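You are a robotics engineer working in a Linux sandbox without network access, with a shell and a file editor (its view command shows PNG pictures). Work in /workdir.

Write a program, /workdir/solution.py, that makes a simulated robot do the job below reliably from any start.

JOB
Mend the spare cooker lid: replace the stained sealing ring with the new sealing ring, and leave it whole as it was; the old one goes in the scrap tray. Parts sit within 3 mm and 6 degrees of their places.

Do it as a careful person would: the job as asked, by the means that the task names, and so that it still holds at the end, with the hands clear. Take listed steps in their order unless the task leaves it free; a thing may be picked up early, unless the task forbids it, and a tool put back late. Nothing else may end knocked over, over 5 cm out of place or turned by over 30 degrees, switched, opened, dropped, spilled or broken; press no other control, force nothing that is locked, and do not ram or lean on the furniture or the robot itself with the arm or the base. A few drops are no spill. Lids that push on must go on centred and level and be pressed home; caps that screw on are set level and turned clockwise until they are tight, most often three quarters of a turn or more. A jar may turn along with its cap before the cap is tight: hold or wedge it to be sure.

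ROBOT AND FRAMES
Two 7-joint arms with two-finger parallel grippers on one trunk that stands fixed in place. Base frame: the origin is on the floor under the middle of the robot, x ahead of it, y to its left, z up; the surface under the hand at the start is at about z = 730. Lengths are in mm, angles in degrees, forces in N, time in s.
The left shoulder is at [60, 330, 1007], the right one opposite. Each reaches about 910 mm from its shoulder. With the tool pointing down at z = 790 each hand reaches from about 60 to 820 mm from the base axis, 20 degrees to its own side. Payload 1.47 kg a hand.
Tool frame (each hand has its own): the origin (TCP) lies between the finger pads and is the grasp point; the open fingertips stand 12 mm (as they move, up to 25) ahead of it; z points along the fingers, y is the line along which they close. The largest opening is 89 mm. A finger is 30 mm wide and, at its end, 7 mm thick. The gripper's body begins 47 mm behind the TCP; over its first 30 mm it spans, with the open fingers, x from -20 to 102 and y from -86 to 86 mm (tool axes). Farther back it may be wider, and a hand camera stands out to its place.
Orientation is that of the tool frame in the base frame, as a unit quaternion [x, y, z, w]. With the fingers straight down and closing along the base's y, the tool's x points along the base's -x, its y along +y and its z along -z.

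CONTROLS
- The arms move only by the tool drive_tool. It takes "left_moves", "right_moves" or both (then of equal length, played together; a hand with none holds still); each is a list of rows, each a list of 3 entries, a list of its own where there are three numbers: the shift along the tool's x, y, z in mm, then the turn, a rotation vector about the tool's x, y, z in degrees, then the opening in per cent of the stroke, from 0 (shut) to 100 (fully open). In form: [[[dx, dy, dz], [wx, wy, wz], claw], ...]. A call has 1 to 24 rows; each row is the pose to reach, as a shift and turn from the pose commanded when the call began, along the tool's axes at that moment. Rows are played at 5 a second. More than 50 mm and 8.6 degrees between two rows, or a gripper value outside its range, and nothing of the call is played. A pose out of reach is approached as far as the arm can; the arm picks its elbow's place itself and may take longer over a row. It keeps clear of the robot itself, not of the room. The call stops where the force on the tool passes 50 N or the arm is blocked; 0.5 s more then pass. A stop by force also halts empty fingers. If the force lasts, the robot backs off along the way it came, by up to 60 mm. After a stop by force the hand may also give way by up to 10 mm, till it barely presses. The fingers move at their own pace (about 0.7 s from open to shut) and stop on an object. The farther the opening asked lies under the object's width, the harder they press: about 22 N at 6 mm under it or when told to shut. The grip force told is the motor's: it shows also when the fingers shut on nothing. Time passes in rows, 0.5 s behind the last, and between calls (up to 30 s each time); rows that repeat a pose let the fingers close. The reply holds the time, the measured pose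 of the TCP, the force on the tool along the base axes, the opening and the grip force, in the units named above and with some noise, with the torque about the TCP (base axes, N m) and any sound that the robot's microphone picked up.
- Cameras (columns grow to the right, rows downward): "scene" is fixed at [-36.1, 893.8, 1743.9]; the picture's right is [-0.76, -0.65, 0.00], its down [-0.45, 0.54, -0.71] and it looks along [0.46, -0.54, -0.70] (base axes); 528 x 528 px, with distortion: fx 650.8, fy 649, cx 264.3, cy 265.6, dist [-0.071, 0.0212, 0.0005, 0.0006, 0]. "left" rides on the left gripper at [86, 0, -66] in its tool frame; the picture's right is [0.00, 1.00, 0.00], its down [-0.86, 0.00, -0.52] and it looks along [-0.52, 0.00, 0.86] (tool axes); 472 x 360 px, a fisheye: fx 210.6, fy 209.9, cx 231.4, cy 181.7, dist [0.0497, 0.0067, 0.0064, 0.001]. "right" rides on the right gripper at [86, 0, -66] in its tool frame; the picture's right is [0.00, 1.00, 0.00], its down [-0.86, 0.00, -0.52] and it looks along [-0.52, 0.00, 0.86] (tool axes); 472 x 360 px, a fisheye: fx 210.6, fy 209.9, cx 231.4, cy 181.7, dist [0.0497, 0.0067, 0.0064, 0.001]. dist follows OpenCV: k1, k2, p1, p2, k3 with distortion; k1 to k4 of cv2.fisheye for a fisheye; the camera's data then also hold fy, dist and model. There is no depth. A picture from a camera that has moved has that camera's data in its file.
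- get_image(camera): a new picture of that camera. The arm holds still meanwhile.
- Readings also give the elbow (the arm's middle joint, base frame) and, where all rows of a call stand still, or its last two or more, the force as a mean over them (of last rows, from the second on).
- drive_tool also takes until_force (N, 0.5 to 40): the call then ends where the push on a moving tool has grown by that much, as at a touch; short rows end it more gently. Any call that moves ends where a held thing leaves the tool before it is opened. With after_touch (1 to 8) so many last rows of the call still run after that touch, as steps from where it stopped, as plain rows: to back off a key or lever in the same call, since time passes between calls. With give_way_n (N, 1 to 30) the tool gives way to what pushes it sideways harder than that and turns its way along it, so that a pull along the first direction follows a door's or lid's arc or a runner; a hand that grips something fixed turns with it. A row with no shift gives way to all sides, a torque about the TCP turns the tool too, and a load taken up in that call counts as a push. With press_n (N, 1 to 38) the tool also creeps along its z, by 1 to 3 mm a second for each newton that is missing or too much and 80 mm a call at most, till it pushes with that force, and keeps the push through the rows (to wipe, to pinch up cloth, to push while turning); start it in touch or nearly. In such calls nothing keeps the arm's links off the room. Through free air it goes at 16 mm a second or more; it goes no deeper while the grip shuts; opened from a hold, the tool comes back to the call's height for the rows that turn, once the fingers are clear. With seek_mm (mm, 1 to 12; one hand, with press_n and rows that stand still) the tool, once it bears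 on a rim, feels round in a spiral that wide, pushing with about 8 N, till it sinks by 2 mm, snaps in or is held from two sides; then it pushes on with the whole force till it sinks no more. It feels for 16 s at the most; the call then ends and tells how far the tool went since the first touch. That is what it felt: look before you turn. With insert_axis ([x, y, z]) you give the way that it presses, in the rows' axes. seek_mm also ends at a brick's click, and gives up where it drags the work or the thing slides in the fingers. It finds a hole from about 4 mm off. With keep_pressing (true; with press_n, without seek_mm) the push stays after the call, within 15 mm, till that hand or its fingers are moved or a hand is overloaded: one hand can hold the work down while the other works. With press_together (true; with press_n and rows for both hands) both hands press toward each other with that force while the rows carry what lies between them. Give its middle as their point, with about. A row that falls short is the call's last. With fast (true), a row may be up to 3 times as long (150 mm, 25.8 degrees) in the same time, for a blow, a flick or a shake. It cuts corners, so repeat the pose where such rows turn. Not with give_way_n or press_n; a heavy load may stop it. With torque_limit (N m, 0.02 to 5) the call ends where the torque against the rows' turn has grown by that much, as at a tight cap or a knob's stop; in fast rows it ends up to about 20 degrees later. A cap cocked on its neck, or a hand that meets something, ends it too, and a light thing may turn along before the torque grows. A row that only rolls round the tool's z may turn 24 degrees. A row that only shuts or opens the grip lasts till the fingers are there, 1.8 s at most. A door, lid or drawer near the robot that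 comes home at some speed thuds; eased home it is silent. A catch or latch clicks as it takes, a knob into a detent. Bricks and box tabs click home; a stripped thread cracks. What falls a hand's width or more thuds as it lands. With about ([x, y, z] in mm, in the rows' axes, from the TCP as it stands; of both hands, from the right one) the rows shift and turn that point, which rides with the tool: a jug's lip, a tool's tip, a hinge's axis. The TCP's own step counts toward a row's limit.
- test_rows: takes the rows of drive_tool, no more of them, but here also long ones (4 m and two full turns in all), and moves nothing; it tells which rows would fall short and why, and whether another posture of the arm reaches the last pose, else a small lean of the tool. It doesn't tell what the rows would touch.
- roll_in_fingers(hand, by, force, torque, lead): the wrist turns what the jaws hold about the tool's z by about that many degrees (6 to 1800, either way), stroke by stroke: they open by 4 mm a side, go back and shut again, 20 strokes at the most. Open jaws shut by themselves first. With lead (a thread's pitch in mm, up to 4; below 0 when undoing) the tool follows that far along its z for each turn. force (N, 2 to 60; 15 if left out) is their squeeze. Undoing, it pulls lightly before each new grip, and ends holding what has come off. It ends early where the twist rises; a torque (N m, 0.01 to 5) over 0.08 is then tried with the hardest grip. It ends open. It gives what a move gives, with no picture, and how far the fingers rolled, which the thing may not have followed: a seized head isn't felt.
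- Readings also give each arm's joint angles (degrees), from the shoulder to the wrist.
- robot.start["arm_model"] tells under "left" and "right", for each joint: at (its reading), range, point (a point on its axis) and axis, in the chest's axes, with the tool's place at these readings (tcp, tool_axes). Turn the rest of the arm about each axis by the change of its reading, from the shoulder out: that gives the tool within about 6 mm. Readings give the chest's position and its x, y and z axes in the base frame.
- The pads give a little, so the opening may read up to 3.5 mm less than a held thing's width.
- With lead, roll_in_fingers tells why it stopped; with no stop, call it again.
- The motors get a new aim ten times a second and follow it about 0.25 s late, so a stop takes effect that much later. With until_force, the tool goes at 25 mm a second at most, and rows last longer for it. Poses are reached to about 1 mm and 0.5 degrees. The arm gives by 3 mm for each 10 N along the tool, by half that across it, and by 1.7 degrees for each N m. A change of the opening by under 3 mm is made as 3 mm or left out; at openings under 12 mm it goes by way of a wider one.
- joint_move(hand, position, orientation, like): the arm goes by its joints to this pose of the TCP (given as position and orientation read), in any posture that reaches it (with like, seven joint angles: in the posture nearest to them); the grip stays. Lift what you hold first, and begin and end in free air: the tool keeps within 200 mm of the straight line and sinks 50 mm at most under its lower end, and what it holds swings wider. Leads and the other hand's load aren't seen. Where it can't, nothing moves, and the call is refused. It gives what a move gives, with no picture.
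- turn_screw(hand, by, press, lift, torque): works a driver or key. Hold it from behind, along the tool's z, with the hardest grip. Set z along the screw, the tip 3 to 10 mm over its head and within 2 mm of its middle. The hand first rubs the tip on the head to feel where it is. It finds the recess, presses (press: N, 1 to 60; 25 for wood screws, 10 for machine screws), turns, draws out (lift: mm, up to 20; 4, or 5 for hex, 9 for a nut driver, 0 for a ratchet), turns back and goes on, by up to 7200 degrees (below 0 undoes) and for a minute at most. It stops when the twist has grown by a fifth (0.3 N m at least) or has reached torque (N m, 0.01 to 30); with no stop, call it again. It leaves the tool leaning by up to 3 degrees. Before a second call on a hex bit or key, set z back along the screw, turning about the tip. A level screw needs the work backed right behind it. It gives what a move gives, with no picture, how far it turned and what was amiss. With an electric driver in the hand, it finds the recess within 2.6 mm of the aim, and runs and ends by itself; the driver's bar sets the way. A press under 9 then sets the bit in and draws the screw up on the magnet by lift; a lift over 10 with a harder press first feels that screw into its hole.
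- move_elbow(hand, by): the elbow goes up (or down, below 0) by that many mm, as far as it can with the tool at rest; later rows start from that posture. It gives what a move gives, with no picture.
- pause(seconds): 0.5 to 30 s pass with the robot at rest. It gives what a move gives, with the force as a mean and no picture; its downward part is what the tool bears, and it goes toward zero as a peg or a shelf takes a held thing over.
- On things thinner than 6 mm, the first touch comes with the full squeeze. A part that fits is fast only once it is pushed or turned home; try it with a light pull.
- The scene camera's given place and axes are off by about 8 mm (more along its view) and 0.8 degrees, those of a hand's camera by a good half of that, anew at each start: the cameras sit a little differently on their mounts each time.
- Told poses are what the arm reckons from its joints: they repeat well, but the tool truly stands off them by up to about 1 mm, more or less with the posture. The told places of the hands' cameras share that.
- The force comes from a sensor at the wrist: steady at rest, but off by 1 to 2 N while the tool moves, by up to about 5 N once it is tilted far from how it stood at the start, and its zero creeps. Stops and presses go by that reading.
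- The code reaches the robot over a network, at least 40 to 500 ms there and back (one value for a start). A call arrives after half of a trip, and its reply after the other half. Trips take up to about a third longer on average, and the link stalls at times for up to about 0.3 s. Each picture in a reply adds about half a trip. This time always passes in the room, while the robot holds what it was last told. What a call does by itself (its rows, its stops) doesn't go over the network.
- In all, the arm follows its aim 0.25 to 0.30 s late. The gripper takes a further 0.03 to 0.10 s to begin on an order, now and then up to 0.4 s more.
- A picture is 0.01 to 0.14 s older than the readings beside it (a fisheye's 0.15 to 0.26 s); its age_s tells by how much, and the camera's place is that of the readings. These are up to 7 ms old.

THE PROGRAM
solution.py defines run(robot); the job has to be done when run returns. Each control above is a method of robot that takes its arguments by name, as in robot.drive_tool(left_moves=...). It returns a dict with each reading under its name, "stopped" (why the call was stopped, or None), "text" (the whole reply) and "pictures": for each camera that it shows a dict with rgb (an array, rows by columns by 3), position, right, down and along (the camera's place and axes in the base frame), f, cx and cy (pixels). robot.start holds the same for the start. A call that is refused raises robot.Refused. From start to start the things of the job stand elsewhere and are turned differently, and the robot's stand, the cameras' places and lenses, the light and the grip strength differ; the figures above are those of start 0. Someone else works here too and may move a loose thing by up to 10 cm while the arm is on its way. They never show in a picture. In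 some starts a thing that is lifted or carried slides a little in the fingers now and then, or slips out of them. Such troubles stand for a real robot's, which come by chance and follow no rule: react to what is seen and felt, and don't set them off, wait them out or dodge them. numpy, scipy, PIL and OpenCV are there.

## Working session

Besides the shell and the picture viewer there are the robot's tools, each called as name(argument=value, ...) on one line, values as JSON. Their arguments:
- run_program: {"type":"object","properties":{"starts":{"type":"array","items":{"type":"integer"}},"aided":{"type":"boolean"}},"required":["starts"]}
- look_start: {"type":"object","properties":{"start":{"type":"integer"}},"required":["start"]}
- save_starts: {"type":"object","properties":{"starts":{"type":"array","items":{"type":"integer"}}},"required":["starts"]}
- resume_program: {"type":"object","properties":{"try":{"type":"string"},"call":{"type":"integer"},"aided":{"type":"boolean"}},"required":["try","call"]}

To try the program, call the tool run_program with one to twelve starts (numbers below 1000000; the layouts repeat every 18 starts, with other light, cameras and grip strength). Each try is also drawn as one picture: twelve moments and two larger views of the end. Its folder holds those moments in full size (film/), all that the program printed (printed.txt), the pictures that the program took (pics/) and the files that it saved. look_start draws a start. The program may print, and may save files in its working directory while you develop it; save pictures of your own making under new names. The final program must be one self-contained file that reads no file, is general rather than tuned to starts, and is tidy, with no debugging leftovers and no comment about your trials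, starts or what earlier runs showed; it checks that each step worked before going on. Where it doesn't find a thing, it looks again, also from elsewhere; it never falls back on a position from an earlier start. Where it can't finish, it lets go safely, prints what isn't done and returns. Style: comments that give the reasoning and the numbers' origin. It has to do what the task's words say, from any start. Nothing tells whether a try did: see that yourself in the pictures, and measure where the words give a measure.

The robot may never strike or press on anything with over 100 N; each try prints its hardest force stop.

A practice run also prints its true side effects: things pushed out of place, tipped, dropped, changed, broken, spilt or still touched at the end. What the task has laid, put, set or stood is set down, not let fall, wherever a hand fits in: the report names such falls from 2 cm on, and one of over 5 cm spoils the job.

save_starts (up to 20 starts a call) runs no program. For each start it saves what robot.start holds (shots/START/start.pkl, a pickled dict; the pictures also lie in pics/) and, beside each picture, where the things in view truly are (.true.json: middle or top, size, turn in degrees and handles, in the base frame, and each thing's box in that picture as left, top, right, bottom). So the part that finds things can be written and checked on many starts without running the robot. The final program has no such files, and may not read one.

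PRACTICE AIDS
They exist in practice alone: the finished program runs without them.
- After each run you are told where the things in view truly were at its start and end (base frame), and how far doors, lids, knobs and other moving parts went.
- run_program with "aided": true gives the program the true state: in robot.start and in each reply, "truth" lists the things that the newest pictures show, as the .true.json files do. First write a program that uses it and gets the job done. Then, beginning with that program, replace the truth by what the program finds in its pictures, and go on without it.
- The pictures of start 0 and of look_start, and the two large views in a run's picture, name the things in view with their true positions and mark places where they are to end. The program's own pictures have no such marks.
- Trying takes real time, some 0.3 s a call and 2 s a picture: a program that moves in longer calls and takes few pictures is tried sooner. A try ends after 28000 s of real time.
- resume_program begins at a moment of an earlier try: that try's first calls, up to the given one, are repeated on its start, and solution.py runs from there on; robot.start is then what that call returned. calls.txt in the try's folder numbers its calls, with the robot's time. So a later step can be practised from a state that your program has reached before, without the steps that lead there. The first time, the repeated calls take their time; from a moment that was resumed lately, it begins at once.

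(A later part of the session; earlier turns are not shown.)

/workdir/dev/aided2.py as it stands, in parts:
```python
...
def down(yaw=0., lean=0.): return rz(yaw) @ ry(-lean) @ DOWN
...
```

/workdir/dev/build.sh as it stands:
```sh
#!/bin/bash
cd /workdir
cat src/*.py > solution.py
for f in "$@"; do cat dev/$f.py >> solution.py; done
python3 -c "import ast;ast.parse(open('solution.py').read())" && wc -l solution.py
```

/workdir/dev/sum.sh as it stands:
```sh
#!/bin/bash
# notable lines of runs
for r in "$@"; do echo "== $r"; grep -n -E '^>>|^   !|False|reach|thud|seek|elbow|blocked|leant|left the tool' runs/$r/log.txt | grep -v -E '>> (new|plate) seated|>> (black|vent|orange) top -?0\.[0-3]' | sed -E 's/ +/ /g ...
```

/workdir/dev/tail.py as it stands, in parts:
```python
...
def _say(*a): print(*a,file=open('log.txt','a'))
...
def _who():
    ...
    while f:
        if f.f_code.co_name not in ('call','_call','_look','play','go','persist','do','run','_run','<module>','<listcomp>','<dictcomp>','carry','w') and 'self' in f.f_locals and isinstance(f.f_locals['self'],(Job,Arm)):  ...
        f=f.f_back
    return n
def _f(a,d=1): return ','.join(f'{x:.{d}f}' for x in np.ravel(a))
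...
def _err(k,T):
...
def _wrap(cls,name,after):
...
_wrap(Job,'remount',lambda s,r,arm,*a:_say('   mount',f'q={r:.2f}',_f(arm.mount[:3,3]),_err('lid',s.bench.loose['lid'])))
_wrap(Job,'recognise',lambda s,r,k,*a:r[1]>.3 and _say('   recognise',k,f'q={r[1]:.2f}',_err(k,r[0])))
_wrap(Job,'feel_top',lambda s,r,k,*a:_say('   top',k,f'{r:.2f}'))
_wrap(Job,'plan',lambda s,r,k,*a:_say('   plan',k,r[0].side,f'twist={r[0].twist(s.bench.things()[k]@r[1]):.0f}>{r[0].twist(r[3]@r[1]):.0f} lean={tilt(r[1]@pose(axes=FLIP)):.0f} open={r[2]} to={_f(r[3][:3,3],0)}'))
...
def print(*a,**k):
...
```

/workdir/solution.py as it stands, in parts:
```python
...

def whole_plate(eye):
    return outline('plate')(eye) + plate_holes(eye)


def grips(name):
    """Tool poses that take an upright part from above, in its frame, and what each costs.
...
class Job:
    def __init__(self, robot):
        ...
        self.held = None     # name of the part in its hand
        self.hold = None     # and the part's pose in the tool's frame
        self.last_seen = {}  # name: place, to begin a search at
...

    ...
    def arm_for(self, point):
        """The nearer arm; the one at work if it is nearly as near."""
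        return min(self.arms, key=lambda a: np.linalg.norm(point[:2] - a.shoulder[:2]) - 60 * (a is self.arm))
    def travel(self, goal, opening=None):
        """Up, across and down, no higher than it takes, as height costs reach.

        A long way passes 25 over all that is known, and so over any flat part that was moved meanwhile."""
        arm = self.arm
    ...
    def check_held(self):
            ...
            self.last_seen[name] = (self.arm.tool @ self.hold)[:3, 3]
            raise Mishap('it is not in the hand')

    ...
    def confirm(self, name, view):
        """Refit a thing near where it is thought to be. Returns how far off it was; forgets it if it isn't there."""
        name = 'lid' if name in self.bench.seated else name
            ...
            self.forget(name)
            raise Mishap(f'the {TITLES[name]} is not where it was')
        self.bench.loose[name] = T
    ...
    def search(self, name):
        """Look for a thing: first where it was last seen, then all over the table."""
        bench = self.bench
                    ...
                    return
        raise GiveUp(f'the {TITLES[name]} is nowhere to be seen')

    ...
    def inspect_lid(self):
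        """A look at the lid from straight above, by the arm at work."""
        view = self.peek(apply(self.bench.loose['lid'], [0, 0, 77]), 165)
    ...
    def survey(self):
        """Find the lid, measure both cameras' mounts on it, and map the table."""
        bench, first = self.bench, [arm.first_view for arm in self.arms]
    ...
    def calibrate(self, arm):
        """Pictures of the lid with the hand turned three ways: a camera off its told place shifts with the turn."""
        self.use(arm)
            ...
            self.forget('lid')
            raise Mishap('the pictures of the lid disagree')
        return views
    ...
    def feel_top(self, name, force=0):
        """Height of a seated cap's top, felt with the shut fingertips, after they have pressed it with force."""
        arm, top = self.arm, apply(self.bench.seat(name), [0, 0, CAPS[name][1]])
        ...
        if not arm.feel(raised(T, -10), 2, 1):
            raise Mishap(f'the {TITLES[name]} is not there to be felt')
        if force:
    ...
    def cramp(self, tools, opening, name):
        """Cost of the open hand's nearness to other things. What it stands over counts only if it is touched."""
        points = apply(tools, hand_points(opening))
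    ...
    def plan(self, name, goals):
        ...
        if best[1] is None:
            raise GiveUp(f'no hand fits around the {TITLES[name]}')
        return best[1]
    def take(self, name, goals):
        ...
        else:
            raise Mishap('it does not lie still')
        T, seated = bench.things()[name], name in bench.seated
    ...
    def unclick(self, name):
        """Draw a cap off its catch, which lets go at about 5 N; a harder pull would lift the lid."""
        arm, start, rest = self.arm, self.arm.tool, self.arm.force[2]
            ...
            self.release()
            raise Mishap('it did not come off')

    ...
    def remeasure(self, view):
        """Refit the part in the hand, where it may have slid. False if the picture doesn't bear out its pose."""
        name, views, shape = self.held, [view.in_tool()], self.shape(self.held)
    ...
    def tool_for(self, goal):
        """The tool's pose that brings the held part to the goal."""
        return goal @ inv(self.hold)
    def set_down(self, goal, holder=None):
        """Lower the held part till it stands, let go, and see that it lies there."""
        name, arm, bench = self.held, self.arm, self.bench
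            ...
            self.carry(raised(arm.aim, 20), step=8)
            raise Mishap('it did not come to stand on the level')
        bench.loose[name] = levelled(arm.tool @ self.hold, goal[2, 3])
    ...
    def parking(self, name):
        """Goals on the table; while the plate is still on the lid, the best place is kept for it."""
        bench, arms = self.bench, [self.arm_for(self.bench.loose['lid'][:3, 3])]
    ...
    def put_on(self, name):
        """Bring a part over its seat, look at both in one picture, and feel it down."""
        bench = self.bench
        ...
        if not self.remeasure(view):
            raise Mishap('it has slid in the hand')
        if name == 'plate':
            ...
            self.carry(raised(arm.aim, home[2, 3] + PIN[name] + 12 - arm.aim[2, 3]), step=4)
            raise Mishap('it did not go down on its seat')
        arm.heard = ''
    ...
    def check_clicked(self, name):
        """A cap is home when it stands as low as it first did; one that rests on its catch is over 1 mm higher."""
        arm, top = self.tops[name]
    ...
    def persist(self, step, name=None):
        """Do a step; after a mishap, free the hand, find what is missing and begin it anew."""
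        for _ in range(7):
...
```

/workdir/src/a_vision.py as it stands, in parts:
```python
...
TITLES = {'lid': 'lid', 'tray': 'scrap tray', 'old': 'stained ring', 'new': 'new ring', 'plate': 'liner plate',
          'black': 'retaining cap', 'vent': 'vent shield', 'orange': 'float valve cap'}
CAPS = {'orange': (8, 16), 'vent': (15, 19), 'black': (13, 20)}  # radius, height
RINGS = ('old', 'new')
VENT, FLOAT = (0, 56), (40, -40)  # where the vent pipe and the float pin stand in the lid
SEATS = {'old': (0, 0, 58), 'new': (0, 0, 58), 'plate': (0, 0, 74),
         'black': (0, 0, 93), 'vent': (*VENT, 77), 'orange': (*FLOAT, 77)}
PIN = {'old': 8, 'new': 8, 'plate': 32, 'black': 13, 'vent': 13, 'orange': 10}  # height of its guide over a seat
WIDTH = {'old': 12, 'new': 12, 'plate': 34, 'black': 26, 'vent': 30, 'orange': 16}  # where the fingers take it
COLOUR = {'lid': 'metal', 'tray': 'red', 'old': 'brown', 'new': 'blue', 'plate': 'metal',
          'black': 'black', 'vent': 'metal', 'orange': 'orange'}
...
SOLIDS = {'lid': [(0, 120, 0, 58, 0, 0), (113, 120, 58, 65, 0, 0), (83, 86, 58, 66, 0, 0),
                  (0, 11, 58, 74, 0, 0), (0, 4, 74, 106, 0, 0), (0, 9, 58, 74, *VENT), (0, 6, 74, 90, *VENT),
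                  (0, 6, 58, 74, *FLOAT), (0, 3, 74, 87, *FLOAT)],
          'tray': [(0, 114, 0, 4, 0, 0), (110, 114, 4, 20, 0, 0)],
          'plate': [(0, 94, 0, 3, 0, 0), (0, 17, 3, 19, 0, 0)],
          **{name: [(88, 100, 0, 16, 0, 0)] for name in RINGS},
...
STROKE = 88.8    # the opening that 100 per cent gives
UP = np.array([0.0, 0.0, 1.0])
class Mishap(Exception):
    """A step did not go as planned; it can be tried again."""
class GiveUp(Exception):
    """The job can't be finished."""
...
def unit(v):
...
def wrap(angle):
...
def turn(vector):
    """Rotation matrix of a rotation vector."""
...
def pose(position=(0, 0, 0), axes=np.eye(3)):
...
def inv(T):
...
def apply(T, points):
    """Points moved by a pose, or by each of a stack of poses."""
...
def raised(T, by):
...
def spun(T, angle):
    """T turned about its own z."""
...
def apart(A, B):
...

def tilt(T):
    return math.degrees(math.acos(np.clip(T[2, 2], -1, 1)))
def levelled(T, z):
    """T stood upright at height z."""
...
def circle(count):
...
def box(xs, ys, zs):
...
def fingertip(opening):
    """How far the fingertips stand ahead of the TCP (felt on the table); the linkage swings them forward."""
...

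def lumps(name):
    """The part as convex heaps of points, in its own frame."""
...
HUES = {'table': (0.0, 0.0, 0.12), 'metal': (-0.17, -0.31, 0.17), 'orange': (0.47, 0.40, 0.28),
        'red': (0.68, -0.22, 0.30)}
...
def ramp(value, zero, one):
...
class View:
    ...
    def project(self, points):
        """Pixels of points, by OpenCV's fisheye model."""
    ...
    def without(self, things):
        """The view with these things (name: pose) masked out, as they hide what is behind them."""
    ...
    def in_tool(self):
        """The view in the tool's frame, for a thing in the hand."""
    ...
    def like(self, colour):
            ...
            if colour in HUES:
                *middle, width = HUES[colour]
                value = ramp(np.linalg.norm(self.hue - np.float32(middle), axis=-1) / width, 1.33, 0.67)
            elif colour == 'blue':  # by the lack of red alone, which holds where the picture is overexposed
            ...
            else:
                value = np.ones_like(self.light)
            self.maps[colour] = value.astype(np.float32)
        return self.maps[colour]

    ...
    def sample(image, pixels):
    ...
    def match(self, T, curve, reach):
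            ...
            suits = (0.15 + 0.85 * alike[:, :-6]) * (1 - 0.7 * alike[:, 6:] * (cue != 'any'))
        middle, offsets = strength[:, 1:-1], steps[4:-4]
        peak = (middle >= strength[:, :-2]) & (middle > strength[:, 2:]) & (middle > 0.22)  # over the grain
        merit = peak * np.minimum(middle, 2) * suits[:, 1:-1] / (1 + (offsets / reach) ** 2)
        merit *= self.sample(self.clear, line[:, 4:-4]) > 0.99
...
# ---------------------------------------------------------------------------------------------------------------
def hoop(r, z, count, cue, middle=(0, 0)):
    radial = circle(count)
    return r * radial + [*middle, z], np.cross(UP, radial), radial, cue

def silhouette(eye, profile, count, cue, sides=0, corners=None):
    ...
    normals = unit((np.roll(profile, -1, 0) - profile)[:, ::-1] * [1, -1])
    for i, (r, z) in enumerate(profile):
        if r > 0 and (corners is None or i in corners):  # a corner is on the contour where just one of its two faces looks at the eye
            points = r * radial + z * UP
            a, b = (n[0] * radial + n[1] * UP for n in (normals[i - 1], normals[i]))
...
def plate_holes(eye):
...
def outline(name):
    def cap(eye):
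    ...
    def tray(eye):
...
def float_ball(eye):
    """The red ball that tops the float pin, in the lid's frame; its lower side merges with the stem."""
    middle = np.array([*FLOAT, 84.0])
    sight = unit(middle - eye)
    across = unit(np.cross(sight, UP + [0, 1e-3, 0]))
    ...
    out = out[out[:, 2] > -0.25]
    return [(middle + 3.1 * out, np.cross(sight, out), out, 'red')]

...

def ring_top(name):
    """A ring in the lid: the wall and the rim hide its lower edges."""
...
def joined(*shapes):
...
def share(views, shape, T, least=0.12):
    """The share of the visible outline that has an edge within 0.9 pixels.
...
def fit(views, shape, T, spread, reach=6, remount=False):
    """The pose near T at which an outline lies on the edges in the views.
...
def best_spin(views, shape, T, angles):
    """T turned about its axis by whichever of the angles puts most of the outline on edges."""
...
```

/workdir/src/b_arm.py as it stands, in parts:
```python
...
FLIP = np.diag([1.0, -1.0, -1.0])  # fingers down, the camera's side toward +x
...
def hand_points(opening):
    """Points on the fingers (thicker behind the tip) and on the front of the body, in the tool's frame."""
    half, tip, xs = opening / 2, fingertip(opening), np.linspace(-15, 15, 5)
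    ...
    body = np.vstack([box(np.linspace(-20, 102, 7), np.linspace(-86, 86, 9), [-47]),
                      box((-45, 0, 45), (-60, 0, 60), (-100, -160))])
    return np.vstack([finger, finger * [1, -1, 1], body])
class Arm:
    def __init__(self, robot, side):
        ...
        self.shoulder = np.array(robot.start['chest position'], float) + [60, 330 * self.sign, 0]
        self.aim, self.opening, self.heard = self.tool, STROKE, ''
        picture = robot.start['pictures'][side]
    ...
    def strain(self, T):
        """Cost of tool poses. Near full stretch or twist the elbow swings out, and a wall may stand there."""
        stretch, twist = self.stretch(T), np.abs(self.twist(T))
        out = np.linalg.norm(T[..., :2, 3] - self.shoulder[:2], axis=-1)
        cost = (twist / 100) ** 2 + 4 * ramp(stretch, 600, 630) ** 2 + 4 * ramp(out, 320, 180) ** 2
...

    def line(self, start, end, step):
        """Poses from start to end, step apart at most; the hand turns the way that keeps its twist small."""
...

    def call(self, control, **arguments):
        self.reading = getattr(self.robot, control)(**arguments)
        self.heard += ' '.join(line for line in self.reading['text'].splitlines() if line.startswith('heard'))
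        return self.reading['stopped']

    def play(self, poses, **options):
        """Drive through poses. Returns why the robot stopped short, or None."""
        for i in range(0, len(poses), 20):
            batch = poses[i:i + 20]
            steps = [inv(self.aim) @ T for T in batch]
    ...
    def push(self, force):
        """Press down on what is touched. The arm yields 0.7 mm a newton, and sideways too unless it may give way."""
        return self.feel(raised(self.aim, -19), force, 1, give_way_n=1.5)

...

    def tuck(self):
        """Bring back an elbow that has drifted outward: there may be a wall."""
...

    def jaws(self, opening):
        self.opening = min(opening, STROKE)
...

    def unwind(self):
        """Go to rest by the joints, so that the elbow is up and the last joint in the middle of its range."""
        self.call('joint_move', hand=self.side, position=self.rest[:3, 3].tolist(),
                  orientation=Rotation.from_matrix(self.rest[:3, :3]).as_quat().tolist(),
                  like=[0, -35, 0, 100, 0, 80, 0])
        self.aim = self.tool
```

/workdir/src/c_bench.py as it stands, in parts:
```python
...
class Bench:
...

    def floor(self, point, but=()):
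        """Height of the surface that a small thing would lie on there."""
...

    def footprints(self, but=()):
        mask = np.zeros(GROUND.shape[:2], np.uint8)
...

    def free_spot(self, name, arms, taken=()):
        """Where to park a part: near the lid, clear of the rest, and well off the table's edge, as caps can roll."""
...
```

```bash
cd /workdir; cp -r src dev/src_v1; python3 - <<'E'
p='src/a_vision.py'; s=open(p).read()
s=s.replace("""RINGS = ('old', 'new')
""","""BORE = {'orange': 3.5, 'vent': 7, 'black': 5}  # radius of the hole in a cap's underside
RINGS = ('old', 'new')
""")
s=s.replace('''            else:
                value = np.ones_like(self.light)
''','''            elif colour == 'busy':  # near edges: all that shows of metal on metal
                slope = np.hypot(*(cv2.Sobel(self.root.mean(-1), cv2.CV_32F, *d) / 8 for d in ((1, 0), (0, 1))))
                value = ramp(cv2.GaussianBlur(slope, (0, 0), 2), 0.05, 0.3)
            else:
                value = np.ones_like(self.light)
''')
s=s.replace('''    for i, (r, z) in enumerate(profile):
        if r > 0 and (corners is None or i in corners):  # a corner is on the contour where just one of its two faces looks at the eye
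''','''    for i, (r, z) in enumerate(profile):  # a corner is on the contour where just one of its faces looks at the eye
        if r > 0 and (corners is None or i in corners):
''')
s=s.replace('''def tilt(T):''','''def azimuth(v):
    return math.degrees(math.atan2(v[1], v[0]))


def tilt(T):''')
s=s.replace('''def lumps(name):''','''def middle(name, T):
    return apply(T, SOLIDS[name][0][3] / 2 * UP)


def lumps(name):''')
s=s.replace("def hoop(r, z, count, cue, middle=(0, 0)):\n    radial = circle(count)\n    return r * radial + [*middle, z]","def hoop(r, z, count, cue, centre=(0, 0)):\n    radial = circle(count)\n    return r * radial + [*centre, z]")
s=s.replace("""                *middle, width = HUES[colour]
                value = ramp(np.linalg.norm(self.hue - np.float32(middle), axis=-1) / width, 1.33, 0.67)""","""                *hue, width = HUES[colour]
                value = ramp(np.linalg.norm(self.hue - np.float32(hue), axis=-1) / width, 1.33, 0.67)""")
s=s.replace("""        middle, offsets = strength[:, 1:-1], steps[4:-4]
        peak = (middle >= strength[:, :-2]) & (middle > strength[:, 2:]) & (middle > 0.22)  # over the grain
        merit = peak * np.minimum(middle, 2)""","""        inner, offsets = strength[:, 1:-1], steps[4:-4]
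        peak = (inner >= strength[:, :-2]) & (inner > strength[:, 2:]) & (inner > 0.22)  # over the grain
        merit = peak * np.minimum(inner, 2)""")
s=s.replace("""    middle = np.array([*FLOAT, 84.0])
    sight = unit(middle - eye)""","""    centre = np.array([*FLOAT, 84.0])
    sight = unit(centre - eye)""").replace("return [(middle + 3.1 * out","return [(centre + 3.1 * out")
s=s.replace('''def ring_top(name):''','''def whole_plate(eye):
    return outline('plate')(eye) + plate_holes(eye)


def ring_top(name):''')
s+='''

def best_fit(views, shape, starts, spread, reaches, least=0.12):
    """The best of the fits from several starts, and its share."""
    fits = [fit(views, shape, T, spread, reach) for T in starts for reach in reaches]
    return max(((T, share(views, shape, T, least)) for T in fits), key=lambda found: found[1])


def hollowness(views, name, T):
    """How much darker the middle of a cap's underside is than the rest of it, in the views that face it."""
    darker = []
    for view in views:
        if unit(view.eye - T[:3, 3]) @ T[:3, 2] < -0.4:
            bore, face = (view.sample(view.light, view.project(apply(T, r * circle(12))))
                          for r in (0.5 * BORE[name], (BORE[name] + CAPS[name][0]) / 2))
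            darker.append(1 - np.median(bore) / np.median(face))
    return np.mean(darker) if darker else 0.0
'''
open(p,'w').write(s)

p='src/b_arm.py'; s=open(p).read()
s=s.replace('''                      box((-45, 0, 45), (-60, 0, 60), (-100, -160))])''','''                      box((-45, 0, 45), (-60, 0, 60), (-100, -160)), box((-70, 0, 70), (-65, 0, 65), [-247])])''')
s=s.replace('''"""Points on the fingers (thicker behind the tip) and on the front of the body, in the tool's frame."""''','''"""Points on the fingers (thicker behind the tip), the body and the wrist, in the tool's frame."""''')
s=s.replace("self.aim, self.opening, self.heard = self.tool, STROKE, ''","self.aim, self.opening = self.tool, STROKE")
s=s.replace("out = np.linalg.norm(T[..., :2, 3] - self.shoulder[:2], axis=-1)","out = np.linalg.norm(T[..., :2, 3] - 247 * T[..., :2, 2] - self.shoulder[:2], axis=-1)")
s=s.replace('''"""Cost of tool poses. Near full stretch or twist the elbow swings out, and a wall may stand there."""''','''"""Cost of tool poses. Far out, close in or twisted far, the elbow swings aside, where a wall may stand."""''')
s=s.replace('''    def line(self''','''    def reachable(self, T, point, limit):
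        """T leant outward about a point, as far as it takes to bring the stretch under the limit."""
        across = turn(self.bearing(pose(point)) * UP) @ [0, -1, 0]
        leant = [pose(point, turn(lean * across)) @ pose(-point) @ T for lean in range(0, 46, 2)]
        return next((S for S in leant if self.stretch(S) < limit), leant[-1])

    def line(self''')
old=s[s.index("    def call("):s.index("    def play(")]
s=s.replace(old,'''    def call(self, control, **arguments):
        try:
            self.reading = getattr(self.robot, control)(**arguments)
        except self.robot.Refused as refusal:
            raise Mishap(f'refused: {refusal}') from refusal
        return self.reading['stopped']

''')
s=s.replace("""len(poses), 20):
            batch = poses[i:i + 20]""","""len(poses), 24):
            batch = poses[i:i + 24]""")
s=s.replace("self.feel(raised(self.aim, -19), force, 1, give_way_n=1.5)","self.feel(raised(self.aim, -25), force, 1.1, give_way_n=1.5)")
old=s[s.index("    def tuck("):s.index("    def jaws(")]
s=s.replace(old,'')
old=s[s.index("    def unwind("):]
s=s.replace(old,'''    def unwind(self):
        """Go to rest by the joints, so that the elbow is up and the last joint in the middle of its range."""
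        try:
            self.call('joint_move', hand=self.side, position=self.rest[:3, 3].tolist(),
                      orientation=Rotation.from_matrix(self.rest[:3, :3]).as_quat().tolist(),
                      like=[0, -28, 0, 101, 0, 107, -14])  # by the arm model, the posture with the elbow on top
            self.aim = self.tool
        except Mishap:
            self.go(self.rest)
''')
open(p,'w').write(s)

p='src/c_bench.py'; s=open(p).read()
old=s[s.index("    def floor("):s.index("    def footprints(")]
s=s.replace(old,'')
old=s[s.index("    def free_spot("):]
s=s.replace(old,'''    def parking_costs(self, name, taken=()):
        """For each cell: a part is best near the lid, clear of the rest, and well off the edge, as caps can roll."""
        radius = SOLIDS[name][0][1]
        edge, beside = self.room - radius, room_in(~self.footprints(but=[name])) - radius
        for T, other in taken:
            beside = np.minimum(beside, np.linalg.norm(GROUND[..., :2] - T[:2, 3], axis=-1) - other - radius)
        way = np.linalg.norm(GROUND[..., :2] - self.loose['lid'][:2, 3], axis=-1)
        # The hand's body stands out by 102 and must pass beside the lid; a finger needs 25 beside a cap.
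        wanted = (110, 55, 205) if name in CAPS else (40, 30, 0)
        cost = way / 100 + 2 * ramp(edge, wanted[0], 0) ** 2 + 6 * ramp(beside, wanted[1], 0) ** 2
        return np.where((edge > 8) & (beside > 8) & (way > wanted[2]), cost, np.inf)

    def free_spot(self, name, arm, taken=()):
        """The best place to park a part, turned like the lid."""
        tools = np.tile(pose(axes=FLIP), (*GROUND.shape[:2], 1, 1))
        tools[..., :3, 3] = GROUND + (self.table + 30) * UP
        cost = self.parking_costs(name, taken) + arm.strain(tools) - (arm.twist(tools) / 100) ** 2
        if not np.isfinite(cost.min()):
            raise GiveUp(f'there is no room on the table for the {TITLES[name]}')
        return pose(GROUND.reshape(-1, 3)[cost.argmin()] + self.table * UP, self.loose['lid'][:3, :3])

    def blobs(self, name, view, colour, level, allowed):
        """Places on a level over the table where the view has a colour in the part's form, the best first."""
        cell, (_, radius, _, top, _, _) = (2.5 if name in CAPS else 6.0), SOLIDS[name][0]
        points = ground(cell) + (self.table + level) * UP
        pixels = view.project(points + (top / 2 if name in CAPS else top) * UP)
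        seen = (view.sample(view.clear, pixels) * (unit(view.eye - points)[..., 2] > 0.45)).astype(np.float32)
        alike = view.sample(view.like(colour), pixels) * seen
        span = np.arange(-int((radius + 32) / cell), int((radius + 32) / cell) + 1) * cell
        r = np.hypot(*np.meshgrid(span, span))
        if name in CAPS:
            inside, around = r < 0.8 * radius, (r > radius + 9) & (r < radius + 16)
        elif name in RINGS:
            inside, around = np.abs(r - 94) < 7, np.abs(np.abs(r - 94) - 22) < 7
        else:
            inside, around = r < radius - 4, (r > radius + 10) & (r < radius + 30)
        own, own_seen, rest, rest_seen = (cv2.filter2D(image, -1, (kernel / kernel.sum()).astype(np.float32))
                                          for kernel in (inside, around) for image in (alike, seen))
        score = (own / (own_seen + 0.1) - rest / (rest_seen + 0.01)) * allowed(points)
        found = []
        while len(found) < (4 if name in CAPS else 2) and score.max() > 0.15:
            found.append(points.reshape(-1, 3)[score.argmax()])
            score[np.linalg.norm(points - found[-1], axis=-1) < max(16, radius / 2)] = 0
        return found

    def guesses(self, name, view):
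        """Places where a thing may stand, going by its colour: on the table, or fallen on or against the lid."""
        def on_table(points):  # past the task's reach of 820 stand the card and a table with lids of its own
            return (lookup(self.room, points) > 15) & (np.linalg.norm(points[..., :2], axis=-1) < 820)

        def on_lid(points):
            return np.linalg.norm((points - self.loose['lid'][:3, 3])[..., :2], axis=-1) < 118

        if name not in SEATS or 'lid' not in self.loose:
            return self.blobs(name, view, COLOUR[name], 0, on_table)
        if name in CAPS:
            others = {other: self.seat(other) for other in CAPS if other in self.seated}
            found = self.blobs(name, view.without(self.things(but=['tray'])), COLOUR[name], 0, on_table)
            found += self.blobs(name, view.without(others), 'busy' if name == 'vent' else COLOUR[name], 77, on_lid)
        else:
            found = [guess for level in (0, 35, 70) for guess in self.blobs(name, view, COLOUR[name], level, on_table)]
        return found + [self.seat(name)[:3, 3]]
''')
open(p,'w').write(s)
E
cat > src/d_job.py <<'E'


# ---------------------------------------------------------------------------------------------------------------
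# Recognising a thing near a guessed place
# ---------------------------------------------------------------------------------------------------------------
# The share of an outline that must lie on edges: between what a right fit gets and what one 4 mm off gets.
SURE = {'lid': 0.6, 'tray': 0.55, 'old': 0.45, 'new': 0.5, 'plate': 0.6, 'black': 0.55, 'vent': 0.55, 'orange': 0.55}
FLAT = [5, 5, 0, 0, 0, 0]  # spread of a fit for a round thing that lies on a known level
FREE = [6, 6, 6, 5, 5, 0]  # and for one that may be tilted


def recognise_lid(bench, views, guess):
    """The rim gives its place; it is then turned to where the orange cap, or its red pin, shows."""
    T = fit(views, outline('lid'), pose(guess), [20, 20, 0, 0, 0, 0], 24)
    colour, z = ('orange', 88) if 'orange' in bench.seated else ('red', 84)
    marks = np.array([apply(spun(T, angle), [*FLOAT, z]) for angle in range(360)])
    score = sum(v.sample(cv2.GaussianBlur(v.like(colour) * v.clear, (0, 0), 2), v.project(marks)) for v in views)
    T, sure = best_fit(views, bench.lid_outline(), [spun(T, score.argmax())], [5, 5, 5, 0, 0, 4], [6], 0.6)
    return levelled(T, bench.table), sure


def recognise_tray(bench, views, guess):
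    starts = [spun(pose(guess), angle) for angle in range(0, 90, 15)]
    T, sure = best_fit(views, outline('tray'), starts, [20, 20, 3, 0, 0, 15], [24], 0.6)
    return levelled(T, bench.table), sure


def recognise_disc(name, views, guess):
    """A ring or the plate: level if that fits about as well, or else leaning on something."""
    shape = outline(name)
    T, sure = best_fit(views, shape, [pose(guess)], [20, 20, 3, 0, 0, 0], [6, 16], 0.6)
    if sure < 0.85:
        starts = [pose(guess)] + [pose(guess, turn(22 * way)) for way in circle(6)]
        leaning = best_fit(views, shape, starts, [25, 25, 25, 15, 15, 0], [24], 0.6)
        if leaning[1] > sure + 0.1 and (tilt(leaning[0]) > 2 or abs(leaning[0][2, 3] - guess[2]) > 9):
            T, sure = leaning
    if name == 'plate':
        T = best_spin(views, plate_holes, T, range(360))
    return T, sure


def recognise_cap(name, views, guess):
    """A cap on its end or on its side; which end is the open one is left to be seen."""
    r, h = CAPS[name]
    starts = [pose(guess)] + [pose(guess + r * UP, turn(90 * way)) @ pose(-h / 2 * UP) for way in circle(16)[:8]]
    return best_fit(views, outline(name), starts, [8, 8, 2, 0, 0, 12], [9], 0.6)


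def recognise(bench, name, views, guess):
    """Pose of a thing that stands near a guessed place, and the share of its outline that the views bear out."""
    if name not in SEATS:
        return (recognise_lid if name == 'lid' else recognise_tray)(bench, views, guess)
    T, sure = (recognise_cap if name in CAPS else recognise_disc)(name, views, guess)
    if name in CAPS and bench.distance(middle(name, T)) < -1 and apart(T, bench.seat(name)) > 4:
        return T, 0.0  # inside another body: the plate's hub looks much like a cap
    if tilt(T) < 0.01 and abs(T[2, 3] - bench.table) < 3:
        T = levelled(T, bench.table)
    return T, sure


def reversed_cap(name, T):
    return T @ pose(CAPS[name][1] * UP, turn([180, 0, 0]))


# ---------------------------------------------------------------------------------------------------------------
# Ways to move a part. Moves are: grips (tool poses in the part's frame), for each goal and grip the tool's pose
# at the goal, and for each goal and grip a cost.
# ---------------------------------------------------------------------------------------------------------------
def spins(T):
    """Goals at T in every turn about its axis, for a round part; keeping its turn is liked best."""
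    return [(spun(T, angle), 0.4 * (angle != 0) + abs(angle) / 150) for angle in range(-170, 190, 10)]


def moves(name, goals):
    """Moves that take an upright part from above, to goals of (pose, cost).

    The fingertips' lowest corner stays 4 mm over a cap's underside, 3 mm over the plate's sheet, and 9.5 mm over
    a ring's underside, which is just above the wall that the ring sits around."""
    low = 4 if name in CAPS else 9.5 if name in RINGS else 6
    top, grips, costs = SOLIDS[name][-1][3], [], []
    for lean in (0, 5, -5) if name in RINGS else (0, 4, 8, 12, 16, 22, -10, -20):
        tip = low + 15 * abs(math.sin(math.radians(lean)))
        for heading in range(0, 360, 10):
            axes = aimed(heading, lean)
            at = (tip + top) / 2 * UP - axes[:, 2] * (fingertip(WIDTH[name]) - (top - tip) / 2 / -axes[2, 2])
            for offset in (94, -94) if name in RINGS else (0,):
                grips.append(pose(at + offset * axes[:, 1], axes))
                costs.append(abs(lean) / (4 if name in RINGS else 10))
    grips = np.array(grips)
    return grips, np.array([T @ grips for T, _ in goals]), np.array([cost + np.array(costs) for _, cost in goals])


def tipping_moves(bench, name):
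    """Moves that tip a fallen cap toward upright.

    Between leaning in by 10 and out by 55, the hand turns it by 65 degrees. That is past the 45 to 57 at which
    these caps topple, so it settles a quarter turn on. Where no such grip fits, it is first laid in a better
    place, with its top pointing away from the robot."""
    T, (r, h) = bench.loose[name], CAPS[name]
    lying, toward = abs(T[2, 2]) < 0.7, azimuth(T[:3, 2])
    parking = bench.parking_costs(name)[::8, ::8]
    spots, parking = GROUND[::8, ::8][np.isfinite(parking)], parking[np.isfinite(parking)]
    headings = np.arange(-180, 180, 20)
    grips, ends, costs = [], [], []
    for heading in (toward, toward + 180) if lying else headings:
        backward = lying and heading != toward
        for lean in (-10, 4, 12, 20):
            axes, tips = aimed(heading, lean), lean < 0 and not backward
            ahead = (r if lying else h / 2) - 2 - 15 * abs(math.sin(math.radians(lean)))  # 2 mm over the table
            grip = inv(T) @ pose(middle(name, T) - axes[:, 2] * (fingertip(2 * r) - ahead), axes)
            turned = np.array([pose(axes=aimed(way, 55 if tips else lean)) for way in headings])
            lowest = apply(turned[0], np.vstack([hand_points(2 * r) - [0, 0, -1.5], apply(inv(grip), lumps(name)[0])]))
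            end = np.tile(turned, (len(spots), 1, 1, 1))
            end[..., :3, 3] = spots[:, None] + (bench.table - lowest[:, 2].min()) * UP
            end[..., :2, 3] -= apply(turned, middle(name, inv(grip))[None])[:, 0, :2]
            useless = np.where(backward & (np.abs(headings) < 100), np.inf, 0 if tips else 8)
            grips.append(grip)
            ends.append(end.reshape(-1, 4, 4))
            costs.append((parking[:, None] + useless).ravel())
    return np.array(grips), np.stack(ends, 1), np.stack(costs, 1)


# ---------------------------------------------------------------------------------------------------------------
# The job
# ---------------------------------------------------------------------------------------------------------------
class Job:
    def __init__(self, robot):
        self.bench, self.arms = Bench(), [Arm(robot, 'left'), Arm(robot, 'right')]
        self.arm = None      # the arm at work; the other one rests
        self.held = None     # name of the part in its hand
        self.hold = None     # and the part's pose in the tool's frame
        self.last_seen = {}  # name: place, to begin a search at
        self.tops = {}       # cap: the arm that felt its top while it was still clicked on, and the height

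    # --- Moving about ---------------------------------------------------------------------------------------------
    def use(self, arm):
        if self.arm not in (None, arm):
            self.retire()
        self.arm = arm

    def retire(self):
        self.travel(self.arm.rest, STROKE)
        self.arm.unwind()
        self.arm = None

    def arm_for(self, point):
        """The nearer arm; the one at work if it is nearly as near."""
        return min(self.arms, key=lambda a: np.linalg.norm(point[:2] - a.shoulder[:2]) - 30 * (a is self.arm))

    def travel(self, goal, opening=None):
        """Up, across and down, no higher than it takes, as height costs reach.

        A long way passes 25 over all that is known, and so over any flat part that was moved meanwhile."""
        arm = self.arm
        points = [hand_points(arm.width), hand_points(arm.width if opening is None else opening)]
        if self.held:
            points.append(apply(self.hold, np.vstack(lumps(self.held))))
        margin = 25 if np.linalg.norm((goal - arm.aim)[:2, 3]) > 70 else 8
        for height in min(arm.aim[2, 3], goal[2, 3]) + np.arange(0, 240, 6):
            start, end = (raised(T, max(0, height - T[2, 3])) for T in (arm.aim, goal))
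            start, end = (arm.reachable(T, T[:3, 3], 634) for T in (start, end))
            path = np.array([start] + arm.line(start, end, 12))
            if self.bench.distance(apply(path, np.vstack(points)), but=[self.held]).min() > margin:
                break
        if opening is not None:
            if height > arm.aim[2, 3] and opening > arm.opening:
                arm.go(start, step=40)  # the fingers open only once they are clear
            arm.opening = opening
        self.carry(start, end, goal, step=20 if self.held else 40)

    def carry(self, *goals, step):
        try:
            self.arm.go(*goals, step=step)
        finally:
            self.check_held()

    def check_held(self):
        if self.held and abs(self.arm.width - WIDTH[self.held]) > 5.5:  # the pads give by up to 3.5 mm
            name, self.held = self.held, None
            self.last_seen[name] = (self.arm.tool @ self.hold)[:3, 3]
            raise Mishap('it is not in the hand')

    def peek(self, point, height, twist=0):
        """A picture of a point from about that high over it."""
        arm, bench, point = self.arm, self.bench, np.array(point, float)
        inward = bench.loose.get('lid', pose([600, 0, 0]))[:2, 3] - [100, 0]
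        for _ in range(40):
            heading = arm.bearing(pose(point)) + twist
            # The camera looks back by 31 degrees, and the fingers fill the picture's lower part.
            T = pose(point + turn(heading * UP) @ [0.3 * height - 86, 0, height - 66], aimed(heading))
            T = arm.reachable(T, point, 612)
            hand = apply(T, hand_points(STROKE))
            if bench.distance(hand).min() < 25:
                height += 10
            elif lookup(bench.headroom, hand).min() < 20 or arm.strain(T) > 0.1 + (arm.twist(T) / 90) ** 2 + 0.7:
                point[:2] += 10 * unit(inward - point[:2])  # the lens is wide enough to look from aside
            else:
                break
        self.travel(T, STROKE)
        return arm.look()

    # --- Finding things -------------------------------------------------------------------------------------------
    def unhidden(self, view, name):
        """The view without the part in the hand and the things that stand as high as the named one, or higher."""
        bench = self.bench
        level = bench.table + 5 if name == 'lid' else bench.loose[name][2, 3] - 2
        hiding = {other: T for other, T in bench.loose.items()
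                  if other != name and T[2, 3] + 8 * (other == 'lid') > level}
        if self.held:
            hiding[self.held] = view.tool @ self.hold
        return view.without(hiding)

    def confirm(self, name, view):
        """Refit a thing near where it is thought to be. Returns how far off it was; forgets it if it isn't there."""
        name = 'lid' if name in self.bench.seated else name
        before = self.bench.loose[name]
        shape = self.bench.lid_outline() if name == 'lid' else whole_plate if name == 'plate' else outline(name)
        spread = (FREE if tilt(before) > 0.01 and name not in CAPS else FLAT)[:5]
        spread.append(3 * (name in ('lid', 'tray', 'plate') or 45 < tilt(before) < 135))
        T, sure = best_fit([self.unhidden(view, name)], shape, [before], spread, (4, 12))
        if sure < SURE[name]:
            self.forget(name)
            raise Mishap(f'the {TITLES[name]} is not where it was')
        self.bench.loose[name] = T
        return apart(T, before)

    def forget(self, name):
        name = 'lid' if name in self.bench.seated else name
        self.last_seen[name] = self.bench.loose.pop(name)[:3, 3]

    def candidates(self, name, view):
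        """What may be the thing in one view from afar, the likeliest first: its share, its pose and its level."""
        found = [(*recognise(self.bench, name, [view], guess)[::-1], guess[2])
                 for guess in self.bench.guesses(name, view)]
        return sorted((each for each in found if each[0] > 0.3), key=lambda each: -each[0])

    def examine(self, name, T, level):
        """Look at a candidate closely from three sides. True if it is the thing, which is then known."""
        bench, point = self.bench, middle(name, T)
        self.use(self.arm_for(point))
        views = [self.peek(point, 130 if name in CAPS else 250, twist) for twist in (-75, 0, 75)]
        T, sure = recognise(bench, name, views, np.array([*point[:2], level]))
        if sure < SURE[name]:
            return False
        if name in SEATS and apart(T, bench.seat(name)) < 3 and tilt(T) < 3:
            bench.seated.add(name)
            return True
        bench.loose[name] = T
        if name in CAPS:
            bench.loose[name] = self.right_way_round(name, T, views)
        return True

    def right_way_round(self, name, T, views):
        """A cap's pose, or that with its ends swapped, by whether the end in view shows the bore."""
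        if tilt(T) > 45:  # on its side: look at the end that points away from the arm
            if abs(wrap(azimuth(T[:3, 2]) - self.arm.bearing(T))) > 90:
                T = reversed_cap(name, T)
            twist = wrap(azimuth(T[:3, 2]) - self.arm.bearing(T))
            views = [self.peek(middle(name, T) + 70 * T[:3, 2], 110, twist)]
            T = fit(views, outline(name), T, FLAT, 4)
        return reversed_cap(name, T) if hollowness(views, name, reversed_cap(name, T)) > 0.15 else T

    def search(self, name):
        """Look for a thing: first where it was last seen, then all over the table."""
        places = [np.array([x, y, self.bench.table]) for x in (620, 400) for y in (110, -110, 330, -330)]
        if name in self.last_seen:
            last = np.array([*self.last_seen[name][:2], self.bench.table])
            places = [last] + sorted(places, key=lambda place: np.linalg.norm(place - last))
        for place in places:
            self.use(self.arm_for(place))
            for _, T, level in self.candidates(name, self.peek(place, 300))[:2]:
                if self.examine(name, T, level):
                    return
        raise GiveUp(f'the {TITLES[name]} is nowhere to be seen')

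    def find(self, *names):
        for name in names:
            if name not in self.bench.things():
                self.search(name)

    def inspect_lid(self):
        """A look at the lid from straight above, by the arm at work."""
        view = self.peek(apply(self.bench.loose['lid'], [0, 0, 77]), 165)
        self.confirm('lid', view)
        return view

    # --- Getting ready --------------------------------------------------------------------------------------------
    def survey(self):
        """Find the lid, measure both cameras' mounts on it, and map the table."""
        bench, first = self.bench, [arm.first_view for arm in self.arms]
        for name in ('new', 'tray', 'lid'):
            seen = [each for view in first for each in self.candidates(name, view)]
            if seen:
                sure, T, _ = max(seen, key=lambda each: each[0])
                self.last_seen[name] = T[:3, 3]
                if sure >= SURE[name]:
                    bench.loose[name] = levelled(T, bench.table)
        for arm in self.arms:
            arm.unwind()
        self.arm = None
        self.find('lid')
        main = self.arm_for(bench.loose['lid'][:3, 3])
        views = {arm: self.calibrate(arm) for arm in sorted(self.arms, key=lambda arm: arm is main)}
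        # Level views can't tell a higher lid from a lower camera; one touch of the retaining cap settles that.
        bench.table = self.feel_top('black') - SEATS['black'][2] - CAPS['black'][1]
        bench.loose = {name: levelled(T, bench.table) for name, T in bench.loose.items()}
        for arm in views:
            self.remount(arm, views[arm], 4)
            arm.first_view.camera = arm.first_view.tool @ arm.mount
        views = first + [view for arm in views for view in views[arm]]
        for names in ((), ('new', 'tray')):  # the map keeps a search off the walls, and is better for what it finds
            self.find(*names)
            bench.chart(views)

    def calibrate(self, arm):
        """Pictures of the lid with the hand turned three ways: a camera off its told place shifts with the turn."""
        self.use(arm)
        views = []
        for twist, height in ((0, 230), (90, 165), (0, 150), (-90, 165)):
            views.append(self.peek(apply(self.bench.loose['lid'], [0, 0, 77]), height, twist))
            sure = self.remount(arm, views, 16)
        if sure < SURE['lid']:
            self.forget('lid')
            raise Mishap('the pictures of the lid disagree')
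        return views

    def remount(self, arm, views, reach):
        shape = joined(self.bench.lid_outline(), lambda eye: [hoop(94.2, 77, 120, 'metal')])
        for view in views:
            view.camera = view.tool @ arm.mount
        lid = fit(views, shape, self.bench.loose['lid'], [8, 8, 0, 0, 0, 4], reach, remount=True)
        self.bench.loose['lid'], arm.mount = lid, inv(views[0].tool) @ views[0].camera
        return share(views, shape, lid)

    def feel_top(self, name, force=0):
        """Height of a seated cap's top, felt with the shut fingertips, after they have pressed it with force."""
        arm, top = self.arm, apply(self.bench.seat(name), [0, 0, CAPS[name][1]])
        for lean in (0, 4, 8, 12, 16, 22):
            axes, tip = aimed(arm.bearing(pose(top)), lean), [-13 if lean else 0, 0, fingertip(0)]  # its lowest edge
            T = pose(top - axes @ tip, axes)
            if arm.stretch(raised(T, 20)) < 620:
                break
        self.travel(raised(T, 14), 0)
        arm.go(raised(T, 6), step=4)
        if not arm.feel(raised(T, -10), 2, 1):
            self.forget('lid')
            raise Mishap(f'the {TITLES[name]} is not there to be felt')
        if force:
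            arm.push(force)
            return self.feel_top(name)
        return apply(arm.tool, tip)[2]

    # --- Taking and setting down ----------------------------------------------------------------------------------
    def cramp(self, tools, opening, name):
        """Cost of the open hand's nearness to other things. What it stands over counts only if it is touched."""
        points = apply(tools, hand_points(opening))
        gap, beside = (self.bench.distance(points + lift * UP, but=[name]).min(-1) for lift in (0, 6))
        tall = lookup(self.bench.headroom, points).min(-1)
        return np.where(gap > 0.3, 5 * ramp(beside, 7, 1) + 4 * ramp(tall, 20, 0), np.inf)

    def plan(self, name, grips, ends, costs):
        """Of the moves, the one that suits both its ends best: its arm, grip, opening and goal."""
        sources, openings = self.bench.things()[name] @ grips, WIDTH[name] + np.array([14, 7])
        cramps = np.array([self.cramp(sources, opening, name) for opening in openings]) + [[0], [1.5]]
        costs = np.array([costs + cramps.min(0) + arm.strain(pose(30 * UP) @ sources)
                          + arm.strain(pose(30 * UP) @ ends) + 0.7 * (arm is not self.arm) for arm in self.arms])
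        least, best = np.inf, None
        for index in np.argsort(costs, axis=None)[:600]:
            a, e, g = np.unravel_index(index, costs.shape)
            if costs[a, e, g] >= least:
                break
            cost = costs[a, e, g] + self.cramp(ends[e, g], WIDTH[name] + 9, name)
            if cost < least:
                least, best = cost, (self.arms[a], grips[g], openings[cramps[:, g].argmin()], ends[e, g] @ inv(grips[g]))
        if best is None:
            raise GiveUp(f'no hand fits around the {TITLES[name]}')
        return best

    def take(self, name, options):
        """Grip a part for one of the moves and lift it clear. Returns the goal that the grip was chosen for."""
        bench = self.bench
        for _ in range(5):  # a part that has shifted gets a new plan and another look
            arm, grip, opening, goal = self.plan(name, *options)
            self.use(arm)
            self.travel(backed(bench.things()[name] @ grip, 32 if name in CAPS else 45), opening)
            if self.confirm(name, arm.look()) < 4:
                break
        else:
            raise Mishap('it does not lie still')
        T, seated = bench.things()[name], name in bench.seated
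        arm.go(backed(T @ grip, 22), step=12)
        arm.feel(T @ grip, 4, 3)
        arrived = apart(arm.tool, T @ grip) < 3
        if arrived:
            arm.jaws(0)
        if not arrived or abs(arm.width - WIDTH[name]) > 5.5:
            self.forget(name)
            self.withdraw(opening)
            raise Mishap('the fingers did not get hold of it')
        self.held, self.hold = name, inv(arm.tool) @ T
        if name in CAPS:
            self.hold[1, 3] = 0  # the jaws centre it
            if seated:
                self.unclick()
        bench.seated.discard(name)
        bench.loose.pop(name, None)
        self.carry(raised(arm.aim, PIN[name] + 6 if seated else 12), step=4)
        if not seated and tilt(T) < 45 and not self.remeasure(arm.look()):
            self.last_seen[name] = T[:3, 3]  # there is no telling how it hangs, so it goes back where it lay
            arm.feel(raised(arm.aim, -16), 2, 1.5)
            self.release()
            raise Mishap('it is not in the hand as planned')
        return goal

    def unclick(self):
        """Draw a cap off its catch, which lets go at about 5 N; a harder pull would lift the lid."""
        arm, start, rest = self.arm, self.arm.tool, self.arm.force[2]
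        arm.play(arm.line(start, raised(start, 6), 1) + [raised(start, 6)])
        if rest - arm.force[2] > 4:
            arm.go(start, step=2)
            self.release()
            raise Mishap('it did not come off')

    def withdraw(self, opening):
        self.arm.jaws(opening)
        self.arm.go(backed(self.arm.aim, 14), step=5)
        self.arm.go(backed(self.arm.aim, 20))

    def release(self):
        name, self.held = self.held, None
        self.withdraw(WIDTH[name] + 9)

    def remeasure(self, view):
        """Refit the part in the hand, where it may have slid. False if the picture doesn't bear out its pose."""
        name, views = self.held, [view.in_tool()]
        if name in CAPS:
            T, sure = best_fit(views, outline(name), [self.hold], [4, 0.2, 0, 0, 0, 0], (3, 9))
            # Seen from this one side, a slide along the fingers looks like one across them.
            if apart(T, self.hold) > 1.8 or sure < 0.45:
                return False
        else:
            starts = [pose(axes=turn(angle * UP)) @ self.hold for angle in (0, -12, 12)]
            T, sure = best_fit(views, outline(name), starts, FREE, (4, 16))
            if name == 'plate':
                T = best_spin(views, plate_holes, T, sorted(range(-30, 31), key=abs))
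                T, sure = best_fit(views, whole_plate, [T], [1] * 6, [3])
            if sure < SURE[name]:
                return False
        self.hold = T
        return True

    def tool_for(self, goal):
        """The tool's pose that brings the held part to the goal."""
        return goal @ inv(self.hold)

    def set_down(self, goal, holder=None):
        """Lower the held part till it stands, let go, and see that it lies there."""
        name, arm, bench = self.held, self.arm, self.bench
        self.travel(raised(self.tool_for(goal), 34 if holder else 16))
        if name not in CAPS:
            view = arm.look()
            self.remeasure(view)
            if holder:
                before = bench.loose[holder]
                self.confirm(holder, view)
                goal = bench.loose[holder] @ inv(before) @ goal
            self.carry(raised(self.tool_for(goal), 24 if holder else 12), step=8)
        touched = arm.feel(raised(self.tool_for(goal), -12), 2, 1.5)
        self.check_held()
        if not touched or arm.tool[2, 3] - self.tool_for(goal)[2, 3] > 9:
            self.carry(raised(arm.aim, 20), step=8)
            raise Mishap('it did not come to stand on the level')
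        T = arm.tool @ self.hold
        self.last_seen[name] = T[:3, 3]
        self.release()
        if tilt(goal) < 1:  # a tipped cap has yet to be seen where it settles
            bench.loose[name] = levelled(T, goal[2, 3])
            self.confirm(name, arm.look())

    def parking(self, name):
        """Goals on the table; while the plate is still on the lid, the best place is kept for it."""
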